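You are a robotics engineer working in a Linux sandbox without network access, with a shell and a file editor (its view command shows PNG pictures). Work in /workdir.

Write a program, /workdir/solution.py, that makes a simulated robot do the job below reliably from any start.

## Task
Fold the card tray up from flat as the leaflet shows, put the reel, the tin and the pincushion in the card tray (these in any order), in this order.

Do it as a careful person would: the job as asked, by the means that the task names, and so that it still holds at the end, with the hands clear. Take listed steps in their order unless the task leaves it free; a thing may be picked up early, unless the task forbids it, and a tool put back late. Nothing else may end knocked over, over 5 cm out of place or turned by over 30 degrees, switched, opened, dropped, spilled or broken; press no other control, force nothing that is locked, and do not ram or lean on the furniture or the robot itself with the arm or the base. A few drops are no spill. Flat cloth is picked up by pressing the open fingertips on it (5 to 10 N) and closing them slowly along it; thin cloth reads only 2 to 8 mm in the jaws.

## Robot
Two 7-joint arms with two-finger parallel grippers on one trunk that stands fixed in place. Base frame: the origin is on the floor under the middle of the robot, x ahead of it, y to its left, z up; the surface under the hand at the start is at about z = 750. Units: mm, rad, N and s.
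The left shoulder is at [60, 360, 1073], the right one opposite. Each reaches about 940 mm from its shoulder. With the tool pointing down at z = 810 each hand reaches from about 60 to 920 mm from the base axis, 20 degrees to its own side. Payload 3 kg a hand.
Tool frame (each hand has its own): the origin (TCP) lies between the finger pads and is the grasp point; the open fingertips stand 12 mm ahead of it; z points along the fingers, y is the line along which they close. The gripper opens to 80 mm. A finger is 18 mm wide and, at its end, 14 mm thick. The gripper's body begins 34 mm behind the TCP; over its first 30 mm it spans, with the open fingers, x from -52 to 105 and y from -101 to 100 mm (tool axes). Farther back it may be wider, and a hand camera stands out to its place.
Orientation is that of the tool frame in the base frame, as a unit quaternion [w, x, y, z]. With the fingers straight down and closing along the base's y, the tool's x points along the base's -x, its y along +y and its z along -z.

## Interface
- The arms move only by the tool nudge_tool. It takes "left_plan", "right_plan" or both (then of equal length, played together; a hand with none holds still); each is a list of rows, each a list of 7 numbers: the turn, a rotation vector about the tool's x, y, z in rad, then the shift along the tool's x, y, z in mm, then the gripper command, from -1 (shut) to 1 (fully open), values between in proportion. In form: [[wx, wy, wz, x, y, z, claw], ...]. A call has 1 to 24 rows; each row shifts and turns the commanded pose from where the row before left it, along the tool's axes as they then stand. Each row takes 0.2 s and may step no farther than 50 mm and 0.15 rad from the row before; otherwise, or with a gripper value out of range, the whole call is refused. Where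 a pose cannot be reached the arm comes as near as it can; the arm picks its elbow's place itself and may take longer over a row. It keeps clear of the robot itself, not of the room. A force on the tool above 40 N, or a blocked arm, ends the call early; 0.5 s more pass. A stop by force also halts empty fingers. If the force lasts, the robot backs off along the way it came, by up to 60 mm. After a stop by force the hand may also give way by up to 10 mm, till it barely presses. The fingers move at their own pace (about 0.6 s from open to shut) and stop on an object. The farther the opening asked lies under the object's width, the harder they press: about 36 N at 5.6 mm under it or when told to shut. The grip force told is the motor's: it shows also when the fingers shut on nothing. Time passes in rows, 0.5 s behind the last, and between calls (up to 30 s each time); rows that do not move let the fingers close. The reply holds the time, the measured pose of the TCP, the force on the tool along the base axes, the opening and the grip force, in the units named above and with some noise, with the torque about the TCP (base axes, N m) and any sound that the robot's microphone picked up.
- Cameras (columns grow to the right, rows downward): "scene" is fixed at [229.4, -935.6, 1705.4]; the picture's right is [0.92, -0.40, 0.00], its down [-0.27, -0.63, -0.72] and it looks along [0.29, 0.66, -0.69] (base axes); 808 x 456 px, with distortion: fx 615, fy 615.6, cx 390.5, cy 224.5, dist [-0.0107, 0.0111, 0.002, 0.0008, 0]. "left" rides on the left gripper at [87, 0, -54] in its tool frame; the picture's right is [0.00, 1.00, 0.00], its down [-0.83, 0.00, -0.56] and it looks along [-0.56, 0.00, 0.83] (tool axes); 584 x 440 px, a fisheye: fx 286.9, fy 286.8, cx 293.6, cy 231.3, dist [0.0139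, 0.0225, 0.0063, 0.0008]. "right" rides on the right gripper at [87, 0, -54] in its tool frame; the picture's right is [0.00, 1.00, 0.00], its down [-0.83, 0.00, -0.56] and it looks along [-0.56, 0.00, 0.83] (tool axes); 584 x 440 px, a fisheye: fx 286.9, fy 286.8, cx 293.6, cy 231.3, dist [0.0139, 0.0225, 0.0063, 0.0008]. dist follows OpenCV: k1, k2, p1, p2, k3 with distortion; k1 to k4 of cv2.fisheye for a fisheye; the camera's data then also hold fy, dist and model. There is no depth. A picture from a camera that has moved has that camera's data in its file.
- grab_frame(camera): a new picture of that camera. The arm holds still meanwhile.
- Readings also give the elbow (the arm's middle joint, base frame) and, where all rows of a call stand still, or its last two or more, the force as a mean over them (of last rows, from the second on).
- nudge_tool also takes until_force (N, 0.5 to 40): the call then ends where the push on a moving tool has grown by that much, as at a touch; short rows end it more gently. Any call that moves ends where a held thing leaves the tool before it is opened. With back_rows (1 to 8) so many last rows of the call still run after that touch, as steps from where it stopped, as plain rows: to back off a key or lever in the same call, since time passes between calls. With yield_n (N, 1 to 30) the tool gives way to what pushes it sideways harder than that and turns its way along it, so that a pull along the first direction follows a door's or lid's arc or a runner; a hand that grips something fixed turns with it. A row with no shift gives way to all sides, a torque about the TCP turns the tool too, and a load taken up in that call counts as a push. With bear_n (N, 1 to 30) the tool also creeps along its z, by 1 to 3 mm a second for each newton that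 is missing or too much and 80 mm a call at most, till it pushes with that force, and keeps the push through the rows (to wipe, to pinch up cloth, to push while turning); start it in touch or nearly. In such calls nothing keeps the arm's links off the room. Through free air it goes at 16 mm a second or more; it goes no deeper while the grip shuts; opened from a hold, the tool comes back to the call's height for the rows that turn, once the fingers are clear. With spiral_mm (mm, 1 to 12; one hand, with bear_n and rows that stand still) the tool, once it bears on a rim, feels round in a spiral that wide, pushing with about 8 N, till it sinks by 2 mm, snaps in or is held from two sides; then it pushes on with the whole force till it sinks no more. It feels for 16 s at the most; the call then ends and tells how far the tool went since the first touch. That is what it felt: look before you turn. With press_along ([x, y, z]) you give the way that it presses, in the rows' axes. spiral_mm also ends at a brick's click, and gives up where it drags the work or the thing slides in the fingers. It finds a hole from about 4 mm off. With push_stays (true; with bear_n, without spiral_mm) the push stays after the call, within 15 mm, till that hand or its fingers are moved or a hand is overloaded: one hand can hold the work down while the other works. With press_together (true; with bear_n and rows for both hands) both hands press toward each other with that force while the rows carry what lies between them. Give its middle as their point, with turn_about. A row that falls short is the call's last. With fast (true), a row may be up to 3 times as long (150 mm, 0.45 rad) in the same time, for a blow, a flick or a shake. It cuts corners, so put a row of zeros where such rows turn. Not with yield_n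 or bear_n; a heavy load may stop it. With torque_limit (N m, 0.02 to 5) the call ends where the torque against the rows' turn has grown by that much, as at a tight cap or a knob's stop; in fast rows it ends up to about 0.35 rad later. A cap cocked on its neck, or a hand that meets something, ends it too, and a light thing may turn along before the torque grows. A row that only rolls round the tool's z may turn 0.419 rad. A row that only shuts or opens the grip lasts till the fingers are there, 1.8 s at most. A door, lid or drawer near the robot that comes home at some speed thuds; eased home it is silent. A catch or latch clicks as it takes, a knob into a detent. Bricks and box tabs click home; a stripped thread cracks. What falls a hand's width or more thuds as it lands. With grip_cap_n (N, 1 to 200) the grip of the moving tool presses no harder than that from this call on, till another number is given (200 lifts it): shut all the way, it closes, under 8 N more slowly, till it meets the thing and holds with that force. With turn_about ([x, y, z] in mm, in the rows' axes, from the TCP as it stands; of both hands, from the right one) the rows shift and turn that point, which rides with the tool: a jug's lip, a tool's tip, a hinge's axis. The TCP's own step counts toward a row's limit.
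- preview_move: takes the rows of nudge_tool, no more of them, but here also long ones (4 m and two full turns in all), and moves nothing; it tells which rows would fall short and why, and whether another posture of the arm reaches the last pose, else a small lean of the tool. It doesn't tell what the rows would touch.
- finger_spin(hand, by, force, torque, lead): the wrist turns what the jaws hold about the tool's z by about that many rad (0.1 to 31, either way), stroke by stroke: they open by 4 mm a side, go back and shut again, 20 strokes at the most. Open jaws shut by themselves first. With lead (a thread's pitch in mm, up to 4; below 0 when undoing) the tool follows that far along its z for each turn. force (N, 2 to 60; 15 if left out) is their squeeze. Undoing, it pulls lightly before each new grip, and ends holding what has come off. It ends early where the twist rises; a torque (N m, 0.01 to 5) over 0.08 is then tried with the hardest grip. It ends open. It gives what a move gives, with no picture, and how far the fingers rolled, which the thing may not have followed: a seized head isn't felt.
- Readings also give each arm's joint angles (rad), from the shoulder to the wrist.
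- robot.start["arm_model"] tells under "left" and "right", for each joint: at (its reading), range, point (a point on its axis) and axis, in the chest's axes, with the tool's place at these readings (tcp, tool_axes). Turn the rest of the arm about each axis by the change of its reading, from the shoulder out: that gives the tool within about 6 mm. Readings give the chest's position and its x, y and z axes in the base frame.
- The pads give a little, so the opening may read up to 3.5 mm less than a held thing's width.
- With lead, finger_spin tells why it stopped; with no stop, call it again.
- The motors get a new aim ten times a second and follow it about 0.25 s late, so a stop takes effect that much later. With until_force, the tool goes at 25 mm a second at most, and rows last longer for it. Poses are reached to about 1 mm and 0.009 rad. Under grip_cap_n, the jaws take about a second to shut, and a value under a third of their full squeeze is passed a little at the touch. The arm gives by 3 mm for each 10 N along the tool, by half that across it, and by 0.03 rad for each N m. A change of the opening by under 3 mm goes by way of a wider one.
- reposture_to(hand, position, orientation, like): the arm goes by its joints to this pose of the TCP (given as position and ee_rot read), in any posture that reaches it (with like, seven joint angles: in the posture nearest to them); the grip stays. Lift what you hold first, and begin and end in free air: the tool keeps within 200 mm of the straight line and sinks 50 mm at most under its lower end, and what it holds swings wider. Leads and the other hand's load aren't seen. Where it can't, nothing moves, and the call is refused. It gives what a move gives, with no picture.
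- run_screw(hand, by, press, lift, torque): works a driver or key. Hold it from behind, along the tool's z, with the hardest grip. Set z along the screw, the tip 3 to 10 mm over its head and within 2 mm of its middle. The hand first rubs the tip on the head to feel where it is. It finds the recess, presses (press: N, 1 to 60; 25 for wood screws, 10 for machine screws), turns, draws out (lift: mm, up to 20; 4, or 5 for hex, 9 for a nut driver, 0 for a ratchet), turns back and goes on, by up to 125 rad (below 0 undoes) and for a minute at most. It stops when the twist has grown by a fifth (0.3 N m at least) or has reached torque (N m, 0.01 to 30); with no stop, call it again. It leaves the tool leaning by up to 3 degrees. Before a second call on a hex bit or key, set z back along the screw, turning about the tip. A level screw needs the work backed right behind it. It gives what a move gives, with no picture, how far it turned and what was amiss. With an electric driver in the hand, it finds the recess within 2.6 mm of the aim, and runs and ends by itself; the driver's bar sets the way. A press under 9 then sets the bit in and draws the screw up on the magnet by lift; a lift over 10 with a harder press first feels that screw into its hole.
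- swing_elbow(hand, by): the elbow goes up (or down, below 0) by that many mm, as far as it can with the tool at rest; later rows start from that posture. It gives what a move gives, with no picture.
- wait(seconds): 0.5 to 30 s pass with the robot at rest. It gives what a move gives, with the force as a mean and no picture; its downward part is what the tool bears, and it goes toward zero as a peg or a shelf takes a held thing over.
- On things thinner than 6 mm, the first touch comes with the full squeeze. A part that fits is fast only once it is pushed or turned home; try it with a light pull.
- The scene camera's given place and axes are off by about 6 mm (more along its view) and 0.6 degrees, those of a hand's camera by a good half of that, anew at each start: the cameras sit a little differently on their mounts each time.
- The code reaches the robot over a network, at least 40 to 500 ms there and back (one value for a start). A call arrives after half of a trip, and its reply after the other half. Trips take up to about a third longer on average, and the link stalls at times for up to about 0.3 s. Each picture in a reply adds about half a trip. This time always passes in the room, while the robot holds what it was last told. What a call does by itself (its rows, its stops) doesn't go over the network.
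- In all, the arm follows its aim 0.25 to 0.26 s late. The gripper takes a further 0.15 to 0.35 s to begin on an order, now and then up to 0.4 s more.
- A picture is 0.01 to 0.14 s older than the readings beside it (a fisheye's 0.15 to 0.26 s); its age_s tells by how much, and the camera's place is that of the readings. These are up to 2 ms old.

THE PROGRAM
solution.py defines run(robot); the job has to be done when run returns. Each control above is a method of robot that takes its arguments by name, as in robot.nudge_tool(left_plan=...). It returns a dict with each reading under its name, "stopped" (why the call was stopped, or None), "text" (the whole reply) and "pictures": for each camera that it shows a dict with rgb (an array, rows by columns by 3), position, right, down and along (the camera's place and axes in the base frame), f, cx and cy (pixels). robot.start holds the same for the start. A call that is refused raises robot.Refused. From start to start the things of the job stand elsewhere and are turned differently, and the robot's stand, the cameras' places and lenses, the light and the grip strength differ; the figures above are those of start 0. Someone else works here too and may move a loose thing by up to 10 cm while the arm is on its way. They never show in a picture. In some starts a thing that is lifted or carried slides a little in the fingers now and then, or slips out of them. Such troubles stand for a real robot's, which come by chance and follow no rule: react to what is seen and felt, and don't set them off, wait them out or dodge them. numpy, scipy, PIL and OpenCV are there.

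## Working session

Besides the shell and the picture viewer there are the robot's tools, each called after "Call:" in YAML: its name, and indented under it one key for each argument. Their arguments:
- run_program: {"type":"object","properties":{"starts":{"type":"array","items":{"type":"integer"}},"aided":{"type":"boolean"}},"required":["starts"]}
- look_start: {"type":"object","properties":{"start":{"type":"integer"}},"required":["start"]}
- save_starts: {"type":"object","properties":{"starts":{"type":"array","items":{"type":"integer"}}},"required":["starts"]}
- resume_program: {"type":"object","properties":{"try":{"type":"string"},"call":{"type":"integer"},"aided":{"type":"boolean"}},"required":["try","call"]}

Start 0 reads:
clock: 0.0
left_position: [550.6, 152.7, 1044.3]
left_ee_rot: [0.0, 0.0, 1.0, 0.0]
left_contact_force: [0.4, -0.1, 0.2]
left_torque: [-0.01, 0.0, -0.03]
left_grip_width: 80.2
left_finger_force: 0.0
left_joint angles: [0.291, -0.016, 0.108, 2.161, 0.002, 0.998, 0.398]
left_elbow: [131.5, 331.2, 1390.7]
right_position: [530.1, -341.0, 1014.8]
right_ee_rot: [0.0, 0.0, 1.0, 0.0]
right_contact_force: [0.4, -0.3, 0.2]
right_torque: [-0.06, 0.0, -0.02]
right_grip_width: 79.7
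right_finger_force: 0.0
right_joint angles: [0.031, -0.159, 0.009, 2.407, 0.002, 0.894, 0.038]
right_elbow: [88.8, -356.4, 1400.6]
chest position: [-0.1, 0.1, 1073.0]
chest axes: [[1.0, 0.0, 0.0], [0.0, 1.0, 0.0], [0.0, 0.0, 1.0]]
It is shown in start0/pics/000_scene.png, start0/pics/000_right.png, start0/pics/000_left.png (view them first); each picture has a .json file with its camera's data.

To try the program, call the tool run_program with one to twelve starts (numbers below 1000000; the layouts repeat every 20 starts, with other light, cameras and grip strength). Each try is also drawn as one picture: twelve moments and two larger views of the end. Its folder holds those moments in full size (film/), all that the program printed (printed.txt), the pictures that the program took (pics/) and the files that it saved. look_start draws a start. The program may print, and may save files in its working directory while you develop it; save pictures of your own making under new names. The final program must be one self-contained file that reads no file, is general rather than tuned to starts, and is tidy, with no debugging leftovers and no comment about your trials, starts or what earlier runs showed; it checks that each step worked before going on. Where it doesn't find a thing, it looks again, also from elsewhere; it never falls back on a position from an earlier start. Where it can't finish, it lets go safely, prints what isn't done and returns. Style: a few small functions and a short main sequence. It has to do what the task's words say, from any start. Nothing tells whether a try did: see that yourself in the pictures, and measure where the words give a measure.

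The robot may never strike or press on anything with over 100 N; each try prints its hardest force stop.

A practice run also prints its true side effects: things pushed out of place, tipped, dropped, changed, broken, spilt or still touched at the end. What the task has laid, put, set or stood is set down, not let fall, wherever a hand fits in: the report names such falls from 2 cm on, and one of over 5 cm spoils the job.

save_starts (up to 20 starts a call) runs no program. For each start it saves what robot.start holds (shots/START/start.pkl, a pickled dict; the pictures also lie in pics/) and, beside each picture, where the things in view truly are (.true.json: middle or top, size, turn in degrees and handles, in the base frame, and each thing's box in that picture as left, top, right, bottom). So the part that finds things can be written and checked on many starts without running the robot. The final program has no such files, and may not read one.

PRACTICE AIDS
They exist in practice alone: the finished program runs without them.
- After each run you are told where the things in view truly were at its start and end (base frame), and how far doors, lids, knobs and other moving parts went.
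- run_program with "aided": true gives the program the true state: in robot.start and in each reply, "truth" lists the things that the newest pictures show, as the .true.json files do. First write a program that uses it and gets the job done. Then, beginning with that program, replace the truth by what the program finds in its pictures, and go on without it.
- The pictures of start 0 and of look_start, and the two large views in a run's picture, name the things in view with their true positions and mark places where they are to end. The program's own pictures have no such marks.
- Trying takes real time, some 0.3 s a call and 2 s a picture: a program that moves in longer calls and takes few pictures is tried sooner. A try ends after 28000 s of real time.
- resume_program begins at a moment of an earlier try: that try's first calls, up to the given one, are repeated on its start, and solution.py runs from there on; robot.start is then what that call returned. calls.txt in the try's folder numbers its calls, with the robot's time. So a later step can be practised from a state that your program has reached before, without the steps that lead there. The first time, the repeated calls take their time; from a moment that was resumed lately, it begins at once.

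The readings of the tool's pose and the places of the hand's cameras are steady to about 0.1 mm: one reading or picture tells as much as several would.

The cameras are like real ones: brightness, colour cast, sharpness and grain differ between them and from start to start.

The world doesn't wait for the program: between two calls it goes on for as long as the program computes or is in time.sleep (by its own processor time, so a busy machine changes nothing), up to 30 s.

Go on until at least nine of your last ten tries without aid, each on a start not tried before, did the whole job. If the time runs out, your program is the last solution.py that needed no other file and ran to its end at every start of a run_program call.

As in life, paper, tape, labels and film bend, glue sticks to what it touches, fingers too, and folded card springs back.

```bash
cd /workdir; ls -laR . | head -60; cat start0/pics/*.json; nproc; python3 -c "import cv2, numpy, scipy; print(cv2.__version__, numpy.__version__, scipy.__version__)"
```

```text
.:
total 16
drwxr-xr-x  4 agent agent 4096 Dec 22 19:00 .
drwxr-xr-x 22 root  root  4096 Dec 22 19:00 ..
drwxr-xr-x  2 agent agent 4096 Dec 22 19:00 pics
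drwxr-xr-x  3 agent agent 4096 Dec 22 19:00 start0

./pics:
total 8
drwxr-xr-x 2 agent agent 4096 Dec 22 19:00 .
drwxr-xr-x 4 agent agent 4096 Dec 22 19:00 ..

./start0:
total 12
drwxr-xr-x 3 agent agent 4096 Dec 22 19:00 .
drwxr-xr-x 4 agent agent 4096 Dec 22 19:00 ..
drwxr-xr-x 2 agent agent 4096 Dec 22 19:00 pics

./start0/pics:
total 1108
drwxr-xr-x 2 agent agent   4096 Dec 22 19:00 .
drwxr-xr-x 3 agent agent   4096 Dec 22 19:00 ..
-rw-r--r-- 1 agent agent    266 Jan  1  1970 000_left.json
-rw-r--r-- 1 agent agent 304088 Jan  1  1970 000_left.png
-rw-r--r-- 1 agent agent    269 Jan  1  1970 000_right.json
-rw-r--r-- 1 agent agent 315510 Jan  1  1970 000_right.png
-rw-r--r-- 1 agent agent    274 Jan  1  1970 000_scene.json
-rw-r--r-- 1 agent agent 486603 Jan  1  1970 000_scene.png
{"position": [464.0, 150.9, 1097.5], "right": [0.0, 1.0, -0.0006], "down": [0.8268, 0.0003, 0.5626], "along": [0.5626, -0.0005, -0.8268], "f": 286.9, "cx": 293.6, "cy": 231.3, "fy": 286.8, "dist": [0.0139, 0.0225, 0.0063, 0.0008], "model": "fisheye", "age_s": 0.232}{"position": [443.2, -341.4, 1068.0], "right": [-0.0002, 1.0, -0.0008], "down": [0.827, 0.0007, 0.5622], "along": [0.5622, -0.0005, -0.827], "f": 286.9, "cx": 293.6, "cy": 231.3, "fy": 286.8, "dist": [0.0139, 0.0225, 0.0063, 0.0008], "model": "fisheye", "age_s": 0.249}{"position": [229.4, -935.6, 1705.4], "right": [0.9186, -0.3953, 0.0], "down": [-0.2728, -0.6339, -0.7237], "along": [0.2861, 0.6647, -0.6901], "f": 615.0, "cx": 390.5, "cy": 224.5, "fy": 615.6, "dist": [-0.0107, 0.0111, 0.002, 0.0008, 0], "model": "radial", "age_s": 0.051}2
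4.12.0 2.3.5 1.16.1
```

View /workdir/start0/pics/000_scene.png

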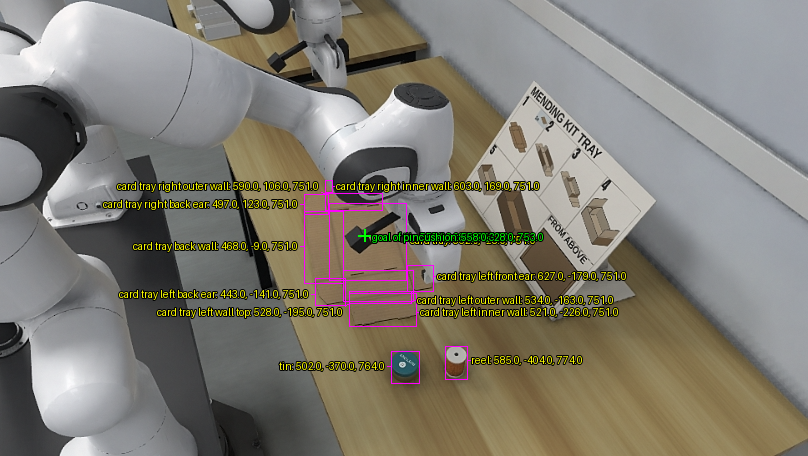

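View /workdir/start0/pics/000_right.png

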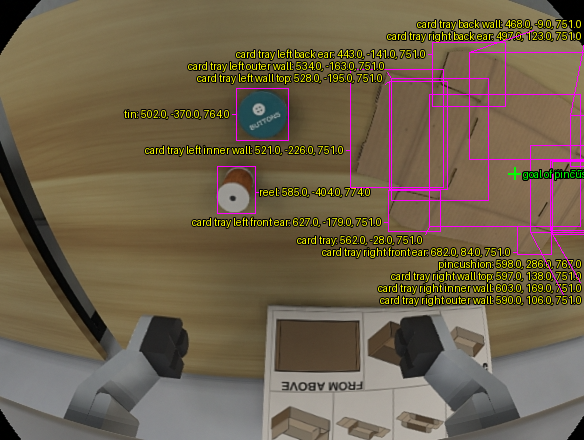

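View /workdir/start0/pics/000_left.png

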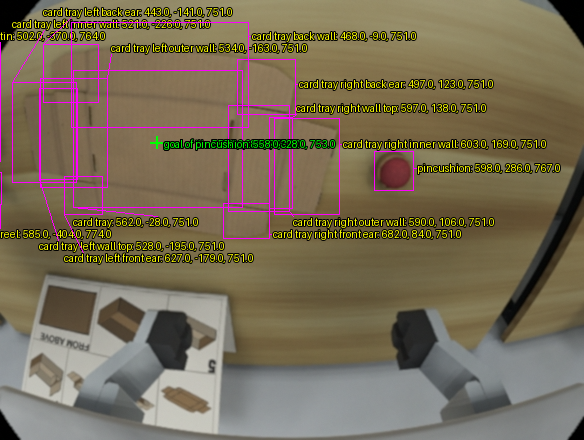

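Call:
save_starts:
  starts: [0,1,2,3,4,5,6,7,8,9,10,11,12,13,14,15,16,17,18,19]

```text
shots/0: start.pkl, pics/000_scene.true.json, pics/000_right.true.json, pics/000_left.true.json
shots/1: start.pkl, pics/000_scene.true.json, pics/000_right.true.json, pics/000_left.true.json
shots/2: start.pkl, pics/000_scene.true.json, pics/000_right.true.json, pics/000_left.true.json
shots/3: start.pkl, pics/000_scene.true.json, pics/000_right.true.json, pics/000_left.true.json
shots/4: start.pkl, pics/000_scene.true.json, pics/000_right.true.json, pics/000_left.true.json
shots/5: start.pkl, pics/000_scene.true.json, pics/000_right.true.json, pics/000_left.true.json
shots/6: start.pkl, pics/000_scene.true.json, pics/000_right.true.json, pics/000_left.true.json
shots/7: start.pkl, pics/000_scene.true.json, pics/000_right.true.json, pics/000_left.true.json
shots/8: start.pkl, pics/000_scene.true.json, pics/000_right.true.json, pics/000_left.true.json
shots/9: start.pkl, pics/000_scene.true.json, pics/000_right.true.json, pics/000_left.true.json
shots/10: start.pkl, pics/000_scene.true.json, pics/000_right.true.json, pics/000_left.true.json
shots/11: start.pkl, pics/000_scene.true.json, pics/000_right.true.json, pics/000_left.true.json
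shots/12: start.pkl, pics/000_scene.true.json, pics/000_right.true.json, pics/000_left.true.json
shots/13: start.pkl, pics/000_scene.true.json, pics/000_right.true.json, pics/000_left.true.json
shots/14: start.pkl, pics/000_scene.true.json, pics/000_right.true.json, pics/000_left.true.json
shots/15: start.pkl, pics/000_scene.true.json, pics/000_right.true.json, pics/000_left.true.json
shots/16: start.pkl, pics/000_scene.true.json, pics/000_right.true.json, pics/000_left.true.json
shots/17: start.pkl, pics/000_scene.true.json, pics/000_right.true.json, pics/000_left.true.json
shots/18: start.pkl, pics/000_scene.true.json, pics/000_right.true.json, pics/000_left.true.json
shots/19: start.pkl, pics/000_scene.true.json, pics/000_right.true.json, pics/000_left.true.json
```

```bash
cd /workdir; ls -R shots/0; python3 -c "
import json,pickle
for t in json.load(open('shots/0/pics/000_scene.true.json')) if isinstance(json.load(open('shots/0/pics/000_scene.true.json')),list) else [json.load(open('shots/0/pics/000_scene.true.json'))]: print(t)
s=pickle.load(open('shots/0/start.pkl','rb'))
for k,v in s.items():
    if k!='pictures': print(k,':',v)
print({k:{a:(b if a!='rgb' else b.shape) for a,b in v.items()} for k,v in s['pictures'].items()})
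"
```

```text
shots/0:
pics
start.pkl

shots/0/pics:
000_left.json
000_left.png
000_left.true.json
000_right.json
000_right.png
000_right.true.json
000_scene.json
000_scene.png
000_scene.true.json
{'time_s': 0.0, 'things': [{'name': 'card tray', 'centre': [562.0, -28.0, 751.0], 'size': [216.0, 133.0, 3.0], 'yaw': 78.0, 'tilt': 0, 'foot_top_z': [750.0, 753.0], 'box': [329, 203, 406, 280]}, {'name': 'reel', 'centre': [585.0, -404.0, 774.0], 'size': [34.0, 34.0, 48.0], 'yaw': -109.0, 'tilt': 0, 'foot_top_z': [750.0, 798.0], 'box': [445, 346, 467, 379]}, {'name': 'card tray inside', 'top': [558.0, -28.0, 753.0], 'size': [172.0, 106.0], 'yaw': 78.0}, {'name': 'tin', 'centre': [502.0, -370.0, 764.0], 'size': [50.0, 50.0, 28.0], 'yaw': 116.0, 'tilt': 0, 'foot_top_z': [750.0, 778.0], 'box': [391, 351, 419, 383]}, {'name': 'pincushion', 'centre': [598.0, 286.0, 767.0], 'size': [48.0, 48.0, 34.0], 'yaw': 129.0, 'tilt': 0, 'foot_top_z': [750.0, 784.0]}, {'name': 'card tray left inner wall', 'centre': [521.0, -226.0, 751.0], 'handles': [[517.0, -246.0, 751.0]], 'moves': 'turns', 'axis': [-0.98, 0.2, 0.0], 'pivot': [527.0, -198.0, 751.0], 'now': 0.0, 'shut_open': [90.0, 0.0], 'box': [349, 293, 416, 326]}, {'name': 'card tray right wall top', 'centre': [597.0, 138.0, 751.0], 'moves': 'turns', 'axis': [0.98, -0.2, 0.0], 'pivot': [596.0, 135.0, 751.0], 'now': 0.0, 'shut_open': [90.0, 0.0]}, {'name': 'card tray right inner wall', 'centre': [603.0, 169.0, 751.0], 'handles': [[607.0, 189.0, 751.0]], 'moves': 'turns', 'axis': [0.98, -0.2, 0.0], 'pivot': [597.0, 141.0, 751.0], 'now': 0.0, 'shut_open': [90.0, 0.0], 'box': [325, 180, 332, 192]}, {'name': 'card tray right outer wall', 'centre': [590.0, 106.0, 751.0], 'moves': 'turns', 'axis': [0.98, -0.2, 0.0], 'pivot': [584.0, 78.0, 751.0], 'now':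 0.0, 'shut_open': [90.0, 0.0], 'box': [325, 193, 382, 210]}, {'name': 'card tray right back ear', 'centre': [497.0, 123.0, 751.0], 'handles': [[506.0, 146.0, 751.0]], 'moves': 'turns', 'axis': [0.98, -0.2, 0.0], 'pivot': [489.0, 94.0, 751.0], 'now': 0.0, 'shut_open': [90.0, 0.0], 'box': [304, 194, 328, 214]}, {'name': 'card tray left wall top', 'centre': [528.0, -195.0, 751.0], 'moves': 'turns', 'axis': [-0.98, 0.2, 0.0], 'pivot': [529.0, -191.0, 751.0], 'now': 0.0, 'shut_open': [90.0, 0.0], 'box': [349, 291, 411, 303]}, {'name': 'card tray left outer wall', 'centre': [534.0, -163.0, 751.0], 'moves': 'turns', 'axis': [-0.98, 0.2, 0.0], 'pivot': [540.0, -134.0, 751.0], 'now': 0.0, 'shut_open': [90.0, 0.0], 'box': [343, 270, 413, 301]}, {'name': 'card tray left front ear', 'centre': [627.0, -179.0, 751.0], 'handles': [[618.0, -203.0, 751.0]], 'moves': 'turns', 'axis': [-0.98, 0.2, 0.0], 'pivot': [635.0, -151.0, 751.0], 'now': 0.0, 'shut_open': [90.0, 0.0], 'box': [407, 265, 433, 291]}, {'name': 'card tray right front ear', 'centre': [682.0, 84.0, 751.0], 'handles': [[683.0, 109.0, 751.0]], 'moves': 'turns', 'axis': [0.98, -0.2, 0.0], 'pivot': [678.0, 55.0, 751.0], 'now': 0.0, 'shut_open': [90.0, 0.0]}, {'name': 'card tray left back ear', 'centre': [443.0, -141.0, 751.0], 'handles': [[442.0, -166.0, 751.0]], 'moves': 'turns', 'axis': [-0.98, 0.2, 0.0], 'pivot': [447.0, -112.0, 751.0], 'now': 0.0, 'shut_open': [90.0, 0.0], 'box': [315, 278, 345, 305]}, {'name': 'card tray back wall', 'centre': [468.0, -9.0, 751.0], 'moves': 'turns', 'axis': [0.2, 0.98, 0.0], 'pivot': [497.0, -15.0, 751.0], 'now': 0.0, 'shut_open': [90.0, 0.0], 'box': [304, 211, 343, 283]}]}
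stopped : None
text : clock: 0.0
left_position: [550.6, 152.7, 1044.3]
left_ee_rot: [0.0, 0.0, 1.0, 0.0]
left_contact_force: [0.4, -0.1, 0.2]
left_torque: [-0.01, 0.0, -0.03]
left_grip_width: 80.2
left_finger_force: 0.0
left_joint angles: [0.291, -0.016, 0.108, 2.161, 0.002, 0.998, 0.398]
left_elbow: [131.5, 331.2, 1390.7]
right_position: [530.1, -341.0, 1014.8]
right_ee_rot: [0.0, 0.0, 1.0, 0.0]
right_contact_force: [0.4, -0.3, 0.2]
right_torque: [-0.06, 0.0, -0.02]
right_grip_width: 79.7
right_finger_force: 0.0
right_joint angles: [0.031, -0.159, 0.009, 2.407, 0.002, 0.894, 0.038]
right_elbow: [88.8, -356.4, 1400.6]
chest position: [-0.1, 0.1, 1073.0]
chest axes: [[1.0, 0.0, 0.0], [0.0, 1.0, 0.0], [0.0, 0.0, 1.0]]
clock : 0.0
left_position : [550.6, 152.7, 1044.3]
left_ee_rot : [0.0, 0.0, 1.0, 0.0]
left_contact_force : [0.4, -0.1, 0.2]
left_torque : [-0.01, 0.0, -0.03]
left_grip_width : 80.2
left_finger_force : 0.0
left_joint angles : [0.291, -0.016, 0.108, 2.161, 0.002, 0.998, 0.398]
left_elbow : [131.5, 331.2, 1390.7]
right_position : [530.1, -341.0, 1014.8]
right_ee_rot : [0.0, 0.0, 1.0, 0.0]
right_contact_force : [0.4, -0.3, 0.2]
right_torque : [-0.06, 0.0, -0.02]
right_grip_width : 79.7
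right_finger_force : 0.0
right_joint angles : [0.031, -0.159, 0.009, 2.407, 0.002, 0.894, 0.038]
right_elbow : [88.8, -356.4, 1400.6]
chest position : [-0.1, 0.1, 1073.0]
chest axes : [[1.0, 0.0, 0.0], [0.0, 1.0, 0.0], [0.0, 0.0, 1.0]]
arm_model : {'left': {'at': [0.29199, -0.01641, 0.10751, 2.16019, 0.00192, 0.99763, 0.39828], 'range': [[-2.86234, 2.86234], [-1.72788, 1.72788], [-2.86234, 2.86234], [0.10472, 3.03687], [-2.86234, 2.86234], [-0.57596, 3.12414], [-3.64774, 2.07694]], 'point': [[60.0, 360.0, 0.0], [60.0, 360.0, 0.0], [55.1, 361.5, 316.0], [131.1, 329.4, 317.3], [469.6, 186.7, 178.4], [469.6, 186.7, 178.4], [550.7, 152.6, 71.4]], 'axis': [[0.0, 0.0, -1.0], [0.2879, 0.9577, 0.0], [0.0156, -0.0047, -0.9999], [0.3889, 0.9213, 0.0017], [-0.7744, 0.3259, 0.5422], [0.3879, 0.9217, 0.0001], [-0.0001, 0.0, 1.0]], 'slides': [False, False, False, False, False, False, False], 'tcp': [550.7, 152.6, -28.6], 'tool_axes': [[-1.0, 0.0001, -0.0001], [0.0001, 1.0, 0.0], [0.0001, 0.0, -1.0]]}, 'right': {'at': [0.03142, -0.15882, 0.0089, 2.40663, 0.00175, 0.89396, 0.0391], 'range': [[-2.86234, 2.86234], [-1.72788, 1.72788], [-2.86234, 2.86234], [0.10472, 3.03687], [-2.86234, 2.86234], [-0.57596, 3.12414], [-3.64774, 2.07694]], 'point': [[60.0, -360.0, 0.0], [60.0, -360.0, 0.0], [10.0, -361.6, 312.0], [91.4, -358.3, 325.1], [442.2, -344.4, 148.8], [442.2, -344.4, 148.8], [530.1, -341.0, 41.8]], 'axis': [[0.0, 0.0, 1.0], [-0.0314, 0.9995, 0.0], [-0.1581, -0.005, 0.9874], [-0.0401, 0.9992, -0.0014], [0.7788, 0.0304, -0.6265], [-0.039, 0.9992, 0.0], [-0.0002, 0.0, -1.0]], 'slides': [False, False, False, False, False, False, False], 'tcp': [530.0, -341.0, -58.2], 'tool_axes': [[-1.0, 0.0, 0.0002], [0.0, 1.0, 0.0], [-0.0002, 0.0, -1.0]]}}
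{'scene': {'position': array([ 229.4, -935.6, 1705.4]), 'right': array([ 0.9186, -0.3953,  0.    ]), 'down': array([-0.2728, -0.6339, -0.7237]), 'along': array([ 0.2861,  0.6647, -0.6901]), 'f': 615.0, 'cx': 390.5, 'cy': 224.5, 'fy': 615.6, 'dist': array([-0.0107,  0.0111,  0.002 ,  0.0008,  0.    ]), 'model': 'radial', 'age_s': 0.051, 'rgb': (456, 808, 3)}, 'right': {'position': array([ 443.2, -341.4, 1068. ]), 'right': array([-2.e-04,  1.e+00, -8.e-04]), 'down': array([8.270e-01, 7.000e-04, 5.622e-01]), 'along': array([ 5.622e-01, -5.000e-04, -8.270e-01]), 'f': 286.9, 'cx': 293.6, 'cy': 231.3, 'fy': 286.8, 'dist': array([0.0139, 0.0225, 0.0063, 0.0008]), 'model': 'fisheye', 'age_s': 0.249, 'rgb': (440, 584, 3)}, 'left': {'position': array([ 464. ,  150.9, 1097.5]), 'right': array([ 0.e+00,  1.e+00, -6.e-04]), 'down': array([8.268e-01, 3.000e-04, 5.626e-01]), 'along': array([ 5.626e-01, -5.000e-04, -8.268e-01]), 'f': 286.9, 'cx': 293.6, 'cy': 231.3, 'fy': 286.8, 'dist': array([0.0139, 0.0225, 0.0063, 0.0008]), 'model': 'fisheye', 'age_s': 0.232, 'rgb': (440, 584, 3)}}
```

```bash
cd /workdir; python3 -c "
import cv2,numpy as np
ims=[cv2.imread(f'shots/{i}/pics/000_scene.png') for i in range(20)]
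print([i.shape for i in ims])
ims=[cv2.resize(i,(640,361)) for i in ims]
for k in range(2):
    sub=ims[k*9:k*9+9]
    cv2.imwrite(f'pics/sheet{k}.png',np.vstack([np.hstack(sub[r*3:r*3+3]) for r in range(3)]))
im=cv2.imread('shots/0/pics/000_scene.png')
cv2.imwrite('pics/leaf.png',cv2.resize(im[70:330,450:670],None,fx=4,fy=4,interpolation=cv2.INTER_CUBIC))
"
```

```text
[(456, 808, 3), (456, 808, 3), (456, 808, 3), (456, 808, 3), (456, 808, 3), (456, 808, 3), (456, 808, 3), (456, 808, 3), (456, 808, 3), (456, 808, 3), (456, 808, 3), (456, 808, 3), (456, 808, 3), (456, 808, 3), (456, 808, 3), (456, 808, 3), (456, 808, 3), (456, 808, 3), (456, 808, 3), (456, 808, 3)]
```

View /workdir/pics/sheet0.png

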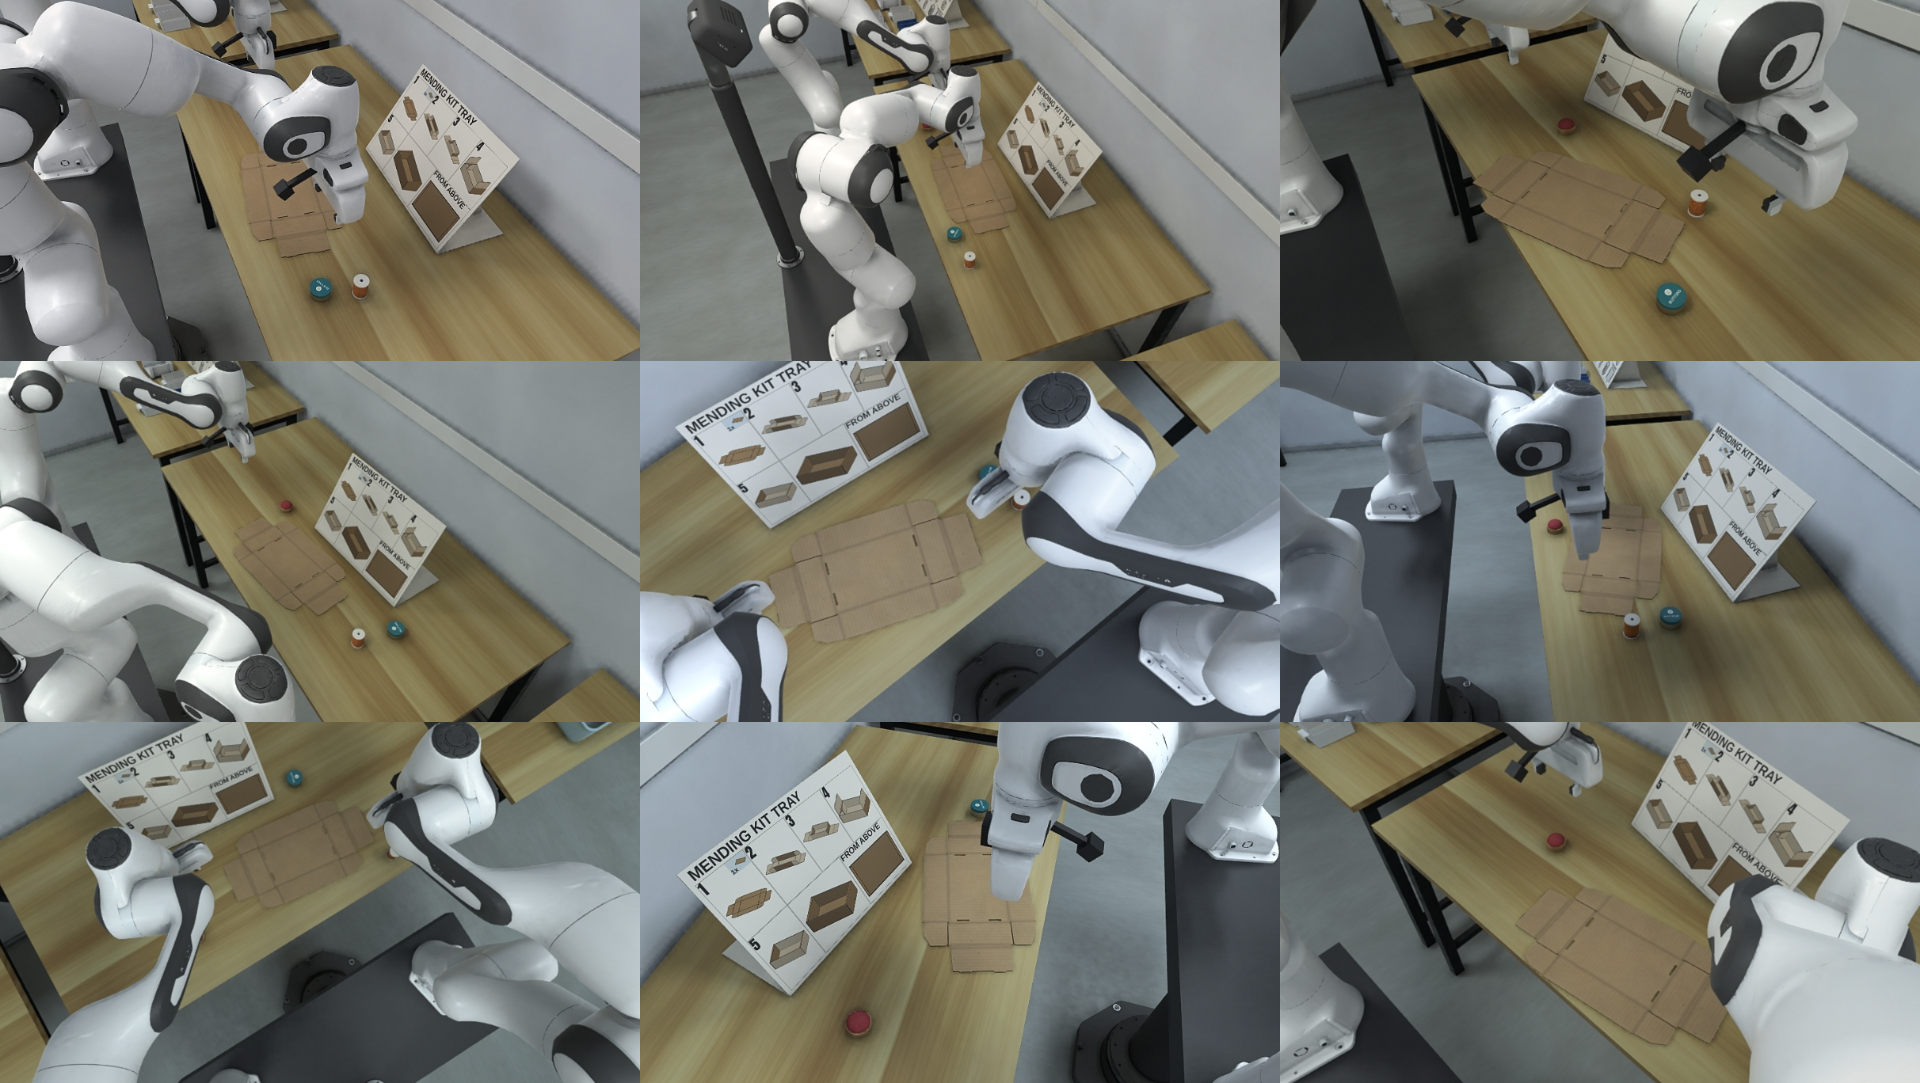

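View /workdir/pics/leaf.png

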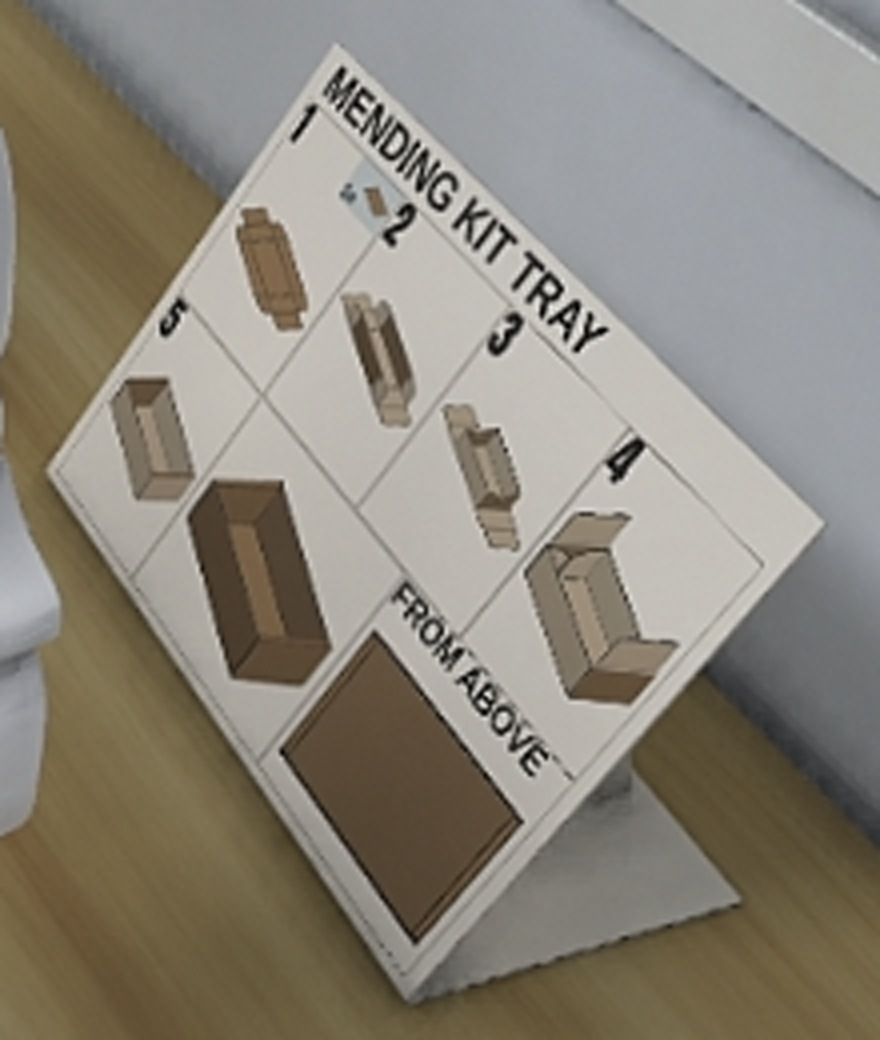

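```bash
cd /workdir; cat > /tmp/geo.py <<'E'
import json,pickle,numpy as np
for i in range(20):
    T={}
    for c in ['scene','left','right']:
        for t in json.load(open(f'shots/{i}/pics/000_{c}.true.json'))['things']: T[t['name']]=t
    s=pickle.load(open(f'shots/{i}/start.pkl','rb'))
    b=T['card tray']
    print(i,b['centre'],b['size'],b['yaw'],'inside',T.get('card tray inside'),[ (n,T[n]['centre'],T[n]['size']) for n in ['reel','tin','pincushion'] if n in T], s['left_position'],s['right_position'], s['chest position'])
    if i<3:
        a=np.radians(b['yaw']);R=np.array([[np.cos(a),np.sin(a)],[-np.sin(a),np.cos(a)]])
        for n,t in sorted(T.items()):
            if 'pivot' in t:
                f=lambda p:np.round(R@(np.array(p[:2])-b['centre'][:2]),1)
                print('   ',n,'c',f(t['centre']),'p',f(t['pivot']),t['pivot'][2],'h',[f(h) for h in t.get('handles',[])],t['now'],t['shut_open'])
print(sorted(T))
E
python3 /tmp/geo.py
```

```text
0 [562.0, -28.0, 751.0] [216.0, 133.0, 3.0] 78.0 inside {'name': 'card tray inside', 'top': [558.0, -28.0, 753.0], 'size': [172.0, 106.0], 'yaw': 78.0} [('reel', [585.0, -404.0, 774.0], [34.0, 34.0, 48.0]), ('tin', [502.0, -370.0, 764.0], [50.0, 50.0, 28.0]), ('pincushion', [598.0, 286.0, 767.0], [48.0, 48.0, 34.0])] [550.6, 152.7, 1044.3] [530.1, -341.0, 1014.8] [-0.1, 0.1, 1073.0]
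    card tray back wall c [-1.  95.9] p [-0.8 66.3] 751.0 h [] 0.0 [90.0, 0.0]
    card tray left back ear c [-135.3   92.9] p [-106.1   95. ] 751.0 h [array([-159.9,   88.7])] 0.0 [90.0, 0.0]
    card tray left front ear c [-134.2  -95. ] p [-105.1  -97. ] 751.0 h [array([-159.5,  -91.2])] 0.0 [90.0, 0.0]
    card tray left inner wall c [-202.2   -1.1] p [-173.6   -1.1] 751.0 h [array([-222.6,   -1.3])] 0.0 [90.0, 0.0]
    card tray left outer wall c [-137.9   -0.7] p [-108.3   -0.5] 751.0 h [] 0.0 [90.0, 0.0]
    card tray left wall top c [-170.4   -1.5] p [-166.3   -1.6] 751.0 h [] 0.0 [90.0, 0.0]
    card tray right back ear c [134.2  95. ] p [104.2  96.8] 751.0 h [array([158.6,  91. ])] 0.0 [90.0, 0.0]
    card tray right front ear c [134.5 -94.1] p [105.3 -96.2] 751.0 h [array([159.2, -89.9])] 0.0 [90.0, 0.0]
    card tray right inner wall c [201.2   0.9] p [172.6   0.9] 751.0 h [array([221.6,   1.1])] 0.0 [90.0, 0.0]
    card tray right outer wall c [136.9   0.5] p [108.3   0.5] 751.0 h [] 0.0 [90.0, 0.0]
    card tray right wall top c [169.6   0.3] p [166.5   0.6] 751.0 h [] 0.0 [90.0, 0.0]
1 [509.0, 111.0, 751.0] [216.0, 133.0, 3.0] -93.0 inside {'name': 'card tray inside', 'top': [513.0, 111.0, 753.0], 'size': [172.0, 106.0], 'yaw': -93.0} [('reel', [375.0, -224.0, 774.0], [34.0, 34.0, 48.0]), ('tin', [366.0, -105.0, 764.0], [50.0, 50.0, 28.0]), ('pincushion', [448.0, 476.0, 767.0], [48.0, 48.0, 34.0])] [458.3, 341.0, 1019.0] [405.9, -61.1, 1081.8] [0.0, 0.1, 1073.0]
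    card tray front wall c [  0.  -96.1] p [  0.5 -67.1] 751.0 h [] 0.0 [90.0, 0.0]
    card tray left back ear c [-134.1   94.1] p [-104.2   95.7] 751.0 h [array([-158.9,   89.8])] 0.0 [90.0, 0.0]
    card tray left front ear c [-134.3  -94.2] p [-105.1  -96.6] 751.0 h [array([-159.5,  -90.5])] 0.0 [90.0, 0.0]
    card tray left inner wall c [-201.3    0.5] p [-1.732e+02 -1.000e-01] 751.0 h [array([-222.3,    0.4])] 0.0 [90.0, 0.0]
    card tray left outer wall c [-137.2   -0.2] p [-108.2    0.3] 751.0 h [] 0.0 [90.0, 0.0]
    card tray left wall top c [-1.692e+02  1.000e-01] p [-166.2    0.3] 751.0 h [] 0.0 [90.0, 0.0]
    card tray right back ear c [135.3  94.2] p [105.1  95.6] 751.0 h [array([159.5,  89.5])] 0.0 [90.0, 0.0]
    card tray right front ear c [135.2 -95.1] p [105.2 -96.6] 751.0 h [array([160. , -90.8])] 0.0 [90.0, 0.0]
    card tray right inner wall c [202.3  -0.4] p [173.3  -0.9] 751.0 h [array([222.3,  -0.4])] 0.0 [90.0, 0.0]
    card tray right outer wall c [138.2  -0.8] p [108.2  -0.3] 751.0 h [] 0.0 [90.0, 0.0]
    card tray right wall top c [ 1.702e+02 -1.000e-01] p [166.2  -0.3] 751.0 h [] 0.0 [90.0, 0.0]
2 [552.0, 45.0, 751.0] [216.0, 133.0, 3.0] 119.0 inside {'name': 'card tray inside', 'top': [548.0, 43.0, 753.0], 'size': [172.0, 106.0], 'yaw': 119.0} [('reel', [758.0, -112.0, 774.0], [34.0, 34.0, 48.0]), ('tin', [570.0, -260.0, 764.0], [50.0, 50.0, 28.0]), ('pincushion', [667.0, 288.0, 767.0], [48.0, 48.0, 34.0])] [524.8, 283.5, 1012.9] [603.9, -307.7, 1053.4] [0.0, 0.1, 1073.1]
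    card tray back wall c [-0.4 96.3] p [-0.7 66.7] 751.0 h [] 0.0 [90.0, 0.0]
    card tray front wall c [  0.9 -95.4] p [ -0.1 -66.2] 751.0 h [] 0.0 [90.0, 0.0]
    card tray left back ear c [-135.2   94.4] p [-105.6   96.3] 751.0 h [array([-159.6,   89.6])] 0.0 [90.0, 0.0]
    card tray left inner wall c [-201.4   -0.4] p [-172.8   -0.3] 751.0 h [array([-222.5,   -1.3])] 0.0 [90.0, 0.0]
    card tray left outer wall c [-137.4   -0.4] p [-108.8   -0.3] 751.0 h [] 0.0 [90.0, 0.0]
    card tray left wall top c [-169.7   -0.8] p [-166.1   -0.5] 751.0 h [] 0.0 [90.0, 0.0]
    card tray right back ear c [133.8  95. ] p [103.9  96.7] 751.0 h [array([159.2,  91.3])] 0.0 [90.0, 0.0]
    card tray right front ear c [134.8 -93. ] p [104.7 -95.8] 751.0 h [array([159.6, -89.6])] 0.0 [90.0, 0.0]
    card tray right inner wall c [201.9   1.3] p [173.3   1.1] 751.0 h [array([222.5,   1.3])] 0.0 [90.0, 0.0]
    card tray right outer wall c [137.4   0.4] p [107.9   0.8] 751.0 h [] 0.0 [90.0, 0.0]
    card tray right wall top c [169.7   0.8] p [166.1   0.5] 751.0 h [] 0.0 [90.0, 0.0]
3 [687.0, -63.0, 751.0] [216.0, 133.0, 3.0] -82.0 inside {'name': 'card tray inside', 'top': [691.0, -63.0, 753.0], 'size': [172.0, 106.0], 'yaw': -82.0} [('reel', [704.0, -436.0, 774.0], [34.0, 34.0, 48.0]), ('tin', [818.0, -465.0, 764.0], [50.0, 50.0, 28.0]), ('pincushion', [811.0, 167.0, 767.0], [48.0, 48.0, 34.0])] [656.3, 185.1, 1056.7] [302.1, -703.2, 1075.4] [-0.0, -0.1, 1073.0]
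4 [566.0, 66.0, 751.0] [216.0, 133.0, 3.0] -110.0 inside {'name': 'card tray inside', 'top': [570.0, 64.0, 753.0], 'size': [172.0, 106.0], 'yaw': -110.0} [('reel', [490.0, -282.0, 774.0], [34.0, 34.0, 48.0]), ('tin', [575.0, -265.0, 764.0], [50.0, 50.0, 28.0]), ('pincushion', [663.0, 372.0, 767.0], [48.0, 48.0, 34.0])] [584.5, 302.0, 1000.6] [480.3, -220.0, 1046.6] [0.1, -0.1, 1073.0]
5 [618.0, 15.0, 751.0] [216.0, 133.0, 3.0] 72.0 inside {'name': 'card tray inside', 'top': [614.0, 16.0, 753.0], 'size': [172.0, 106.0], 'yaw': 72.0} [('reel', [593.0, -273.0, 774.0], [34.0, 34.0, 48.0]), ('tin', [689.0, -255.0, 764.0], [50.0, 50.0, 28.0]), ('pincushion', [469.0, 142.0, 767.0], [48.0, 48.0, 34.0])] [502.9, 143.2, 992.6] [478.2, -278.1, 1045.3] [0.0, 0.1, 1072.9]
6 [565.0, -183.0, 751.0] [216.0, 133.0, 3.0] 83.0 inside {'name': 'card tray inside', 'top': [561.0, -182.0, 753.0], 'size': [172.0, 106.0], 'yaw': 83.0} [('reel', [411.0, -426.0, 774.0], [34.0, 34.0, 48.0]), ('tin', [771.0, -293.0, 764.0], [50.0, 50.0, 28.0]), ('pincushion', [507.0, 211.0, 767.0], [48.0, 48.0, 34.0])] [608.4, 110.5, 1013.7] [472.6, -414.3, 1042.8] [-0.2, 0.1, 1073.1]
7 [617.0, 1.0, 751.0] [216.0, 133.0, 3.0] -73.0 inside {'name': 'card tray inside', 'top': [621.0, 2.0, 753.0], 'size': [172.0, 106.0], 'yaw': -73.0} [('reel', [569.0, -274.0, 774.0], [34.0, 34.0, 48.0]), ('tin', [674.0, -262.0, 764.0], [50.0, 50.0, 28.0]), ('pincushion', [740.0, 398.0, 767.0], [48.0, 48.0, 34.0])] [519.4, 222.2, 1063.7] [601.7, -226.1, 1006.5] [-0.1, -0.1, 1073.1]
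8 [538.0, 32.0, 751.0] [216.0, 133.0, 3.0] 98.0 inside {'name': 'card tray inside', 'top': [534.0, 31.0, 753.0], 'size': [172.0, 106.0], 'yaw': 98.0} [('reel', [718.0, -235.0, 774.0], [34.0, 34.0, 48.0]), ('tin', [520.0, -336.0, 764.0], [50.0, 50.0, 28.0]), ('pincushion', [670.0, 355.0, 767.0], [48.0, 48.0, 34.0])] [616.9, 278.8, 1026.7] [543.4, -270.5, 990.0] [-0.1, 0.0, 1073.0]
9 [656.0, -37.0, 751.0] [216.0, 133.0, 3.0] -145.0 inside {'name': 'card tray inside', 'top': [658.0, -41.0, 753.0], 'size': [172.0, 106.0], 'yaw': -145.0} [('reel', [653.0, -291.0, 774.0], [34.0, 34.0, 48.0]), ('tin', [573.0, -301.0, 764.0], [50.0, 50.0, 28.0]), ('pincushion', [568.0, 366.0, 767.0], [48.0, 48.0, 34.0])] [616.5, 209.2, 1039.7] [479.8, -269.0, 1058.3] [-0.0, -0.2, 1073.0]
10 [562.0, -11.0, 751.0] [216.0, 133.0, 3.0] -52.0 inside {'name': 'card tray inside', 'top': [565.0, -8.0, 753.0], 'size': [172.0, 106.0], 'yaw': -52.0} [('reel', [412.0, -232.0, 774.0], [34.0, 34.0, 48.0]), ('tin', [565.0, -296.0, 764.0], [50.0, 50.0, 28.0]), ('pincushion', [563.0, 459.0, 767.0], [48.0, 48.0, 34.0])] [652.1, 224.7, 1016.1] [528.7, -202.2, 1028.2] [-0.0, -0.1, 1073.2]
11 [534.0, 67.0, 751.0] [216.0, 133.0, 3.0] 74.0 inside {'name': 'card tray inside', 'top': [530.0, 68.0, 753.0], 'size': [172.0, 106.0], 'yaw': 74.0} [('reel', [564.0, -291.0, 774.0], [34.0, 34.0, 48.0]), ('tin', [657.0, -258.0, 764.0], [50.0, 50.0, 28.0]), ('pincushion', [566.0, 355.0, 767.0], [48.0, 48.0, 34.0])] [533.2, 204.3, 1078.7] [591.2, -316.6, 1081.6] [0.1, 0.0, 1073.0]
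12 [468.0, -33.0, 751.0] [216.0, 133.0, 3.0] -118.0 inside {'name': 'card tray inside', 'top': [472.0, -34.0, 753.0], 'size': [172.0, 106.0], 'yaw': -118.0} [('reel', [388.0, -329.0, 774.0], [34.0, 34.0, 48.0]), ('tin', [591.0, -314.0, 764.0], [50.0, 50.0, 28.0]), ('pincushion', [503.0, 308.0, 767.0], [48.0, 48.0, 34.0])] [563.6, 106.7, 1035.4] [574.1, -287.9, 1063.5] [0.0, 0.1, 1072.9]
13 [444.0, 48.0, 751.0] [216.0, 133.0, 3.0] 64.0 inside {'name': 'card tray inside', 'top': [441.0, 50.0, 753.0], 'size': [172.0, 106.0], 'yaw': 64.0} [('reel', [675.0, -218.0, 774.0], [34.0, 34.0, 48.0]), ('tin', [483.0, -351.0, 764.0], [50.0, 50.0, 28.0]), ('pincushion', [602.0, 391.0, 767.0], [48.0, 48.0, 34.0])] [588.4, 311.1, 1005.5] [473.4, -197.8, 1022.8] [-0.1, 0.0, 1073.0]
14 [574.0, -32.0, 751.0] [216.0, 133.0, 3.0] 134.0 inside {'name': 'card tray inside', 'top': [571.0, -35.0, 753.0], 'size': [172.0, 106.0], 'yaw': 134.0} [('reel', [596.0, -257.0, 774.0], [34.0, 34.0, 48.0]), ('tin', [501.0, -312.0, 764.0], [50.0, 50.0, 28.0]), ('pincushion', [547.0, 384.0, 767.0], [48.0, 48.0, 34.0])] [528.3, 203.8, 1068.6] [444.9, -275.5, 1037.0] [-0.1, 0.0, 1073.1]
15 [634.0, 183.0, 751.0] [216.0, 133.0, 3.0] 132.0 inside {'name': 'card tray inside', 'top': [631.0, 180.0, 753.0], 'size': [172.0, 106.0], 'yaw': 132.0} [('reel', [585.0, -284.0, 774.0], [34.0, 34.0, 48.0]), ('tin', [647.0, -110.0, 764.0], [50.0, 50.0, 28.0]), ('pincushion', [734.0, 381.0, 767.0], [48.0, 48.0, 34.0])] [602.5, 286.1, 1035.7] [579.0, -131.0, 1043.1] [0.0, -0.0, 1072.9]
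16 [733.0, -23.0, 751.0] [216.0, 133.0, 3.0] 97.0 inside {'name': 'card tray inside', 'top': [729.0, -24.0, 753.0], 'size': [172.0, 106.0], 'yaw': 97.0} [('reel', [639.0, -372.0, 774.0], [34.0, 34.0, 48.0]), ('tin', [745.0, -346.0, 764.0], [50.0, 50.0, 28.0]), ('pincushion', [851.0, 274.0, 767.0], [48.0, 48.0, 34.0])] [536.4, 211.7, 1034.2] [558.4, -343.3, 1041.6] [-0.0, -0.0, 1073.0]
17 [645.0, 57.0, 751.0] [216.0, 133.0, 3.0] -120.0 inside {'name': 'card tray inside', 'top': [649.0, 55.0, 753.0], 'size': [172.0, 106.0], 'yaw': -120.0} [('reel', [532.0, -352.0, 774.0], [34.0, 34.0, 48.0]), ('tin', [587.0, -228.0, 764.0], [50.0, 50.0, 28.0]), ('pincushion', [585.0, 376.0, 767.0], [48.0, 48.0, 34.0])] [555.5, 195.9, 1031.1] [532.8, -182.3, 1047.7] [0.2, 0.0, 1073.1]
18 [458.0, 69.0, 751.0] [216.0, 133.0, 3.0] 97.0 inside {'name': 'card tray inside', 'top': [454.0, 68.0, 753.0], 'size': [172.0, 106.0], 'yaw': 97.0} [('reel', [659.0, -118.0, 774.0], [34.0, 34.0, 48.0]), ('tin', [454.0, -230.0, 764.0], [50.0, 50.0, 28.0]), ('pincushion', [715.0, 408.0, 767.0], [48.0, 48.0, 34.0])] [550.0, 302.8, 1020.7] [656.9, -218.8, 1028.2] [0.1, 0.1, 1072.9]
19 [469.0, 57.0, 751.0] [216.0, 133.0, 3.0] -71.0 inside {'name': 'card tray inside', 'top': [473.0, 59.0, 753.0], 'size': [172.0, 106.0], 'yaw': -71.0} [('reel', [433.0, -280.0, 774.0], [34.0, 34.0, 48.0]), ('tin', [354.0, -244.0, 764.0], [50.0, 50.0, 28.0]), ('pincushion', [462.0, 339.0, 767.0], [48.0, 48.0, 34.0])] [534.4, 195.4, 988.3] [570.0, -283.6, 990.5] [-0.0, -0.1, 1073.0]
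['card tray', 'card tray back wall', 'card tray front wall', 'card tray inside', 'card tray left back ear', 'card tray left front ear', 'card tray left inner wall', 'card tray left outer wall', 'card tray left wall top', 'card tray right inner wall', 'card tray right outer wall', 'card tray right wall top', 'leaflet', 'pincushion', 'reel', 'tin']
```

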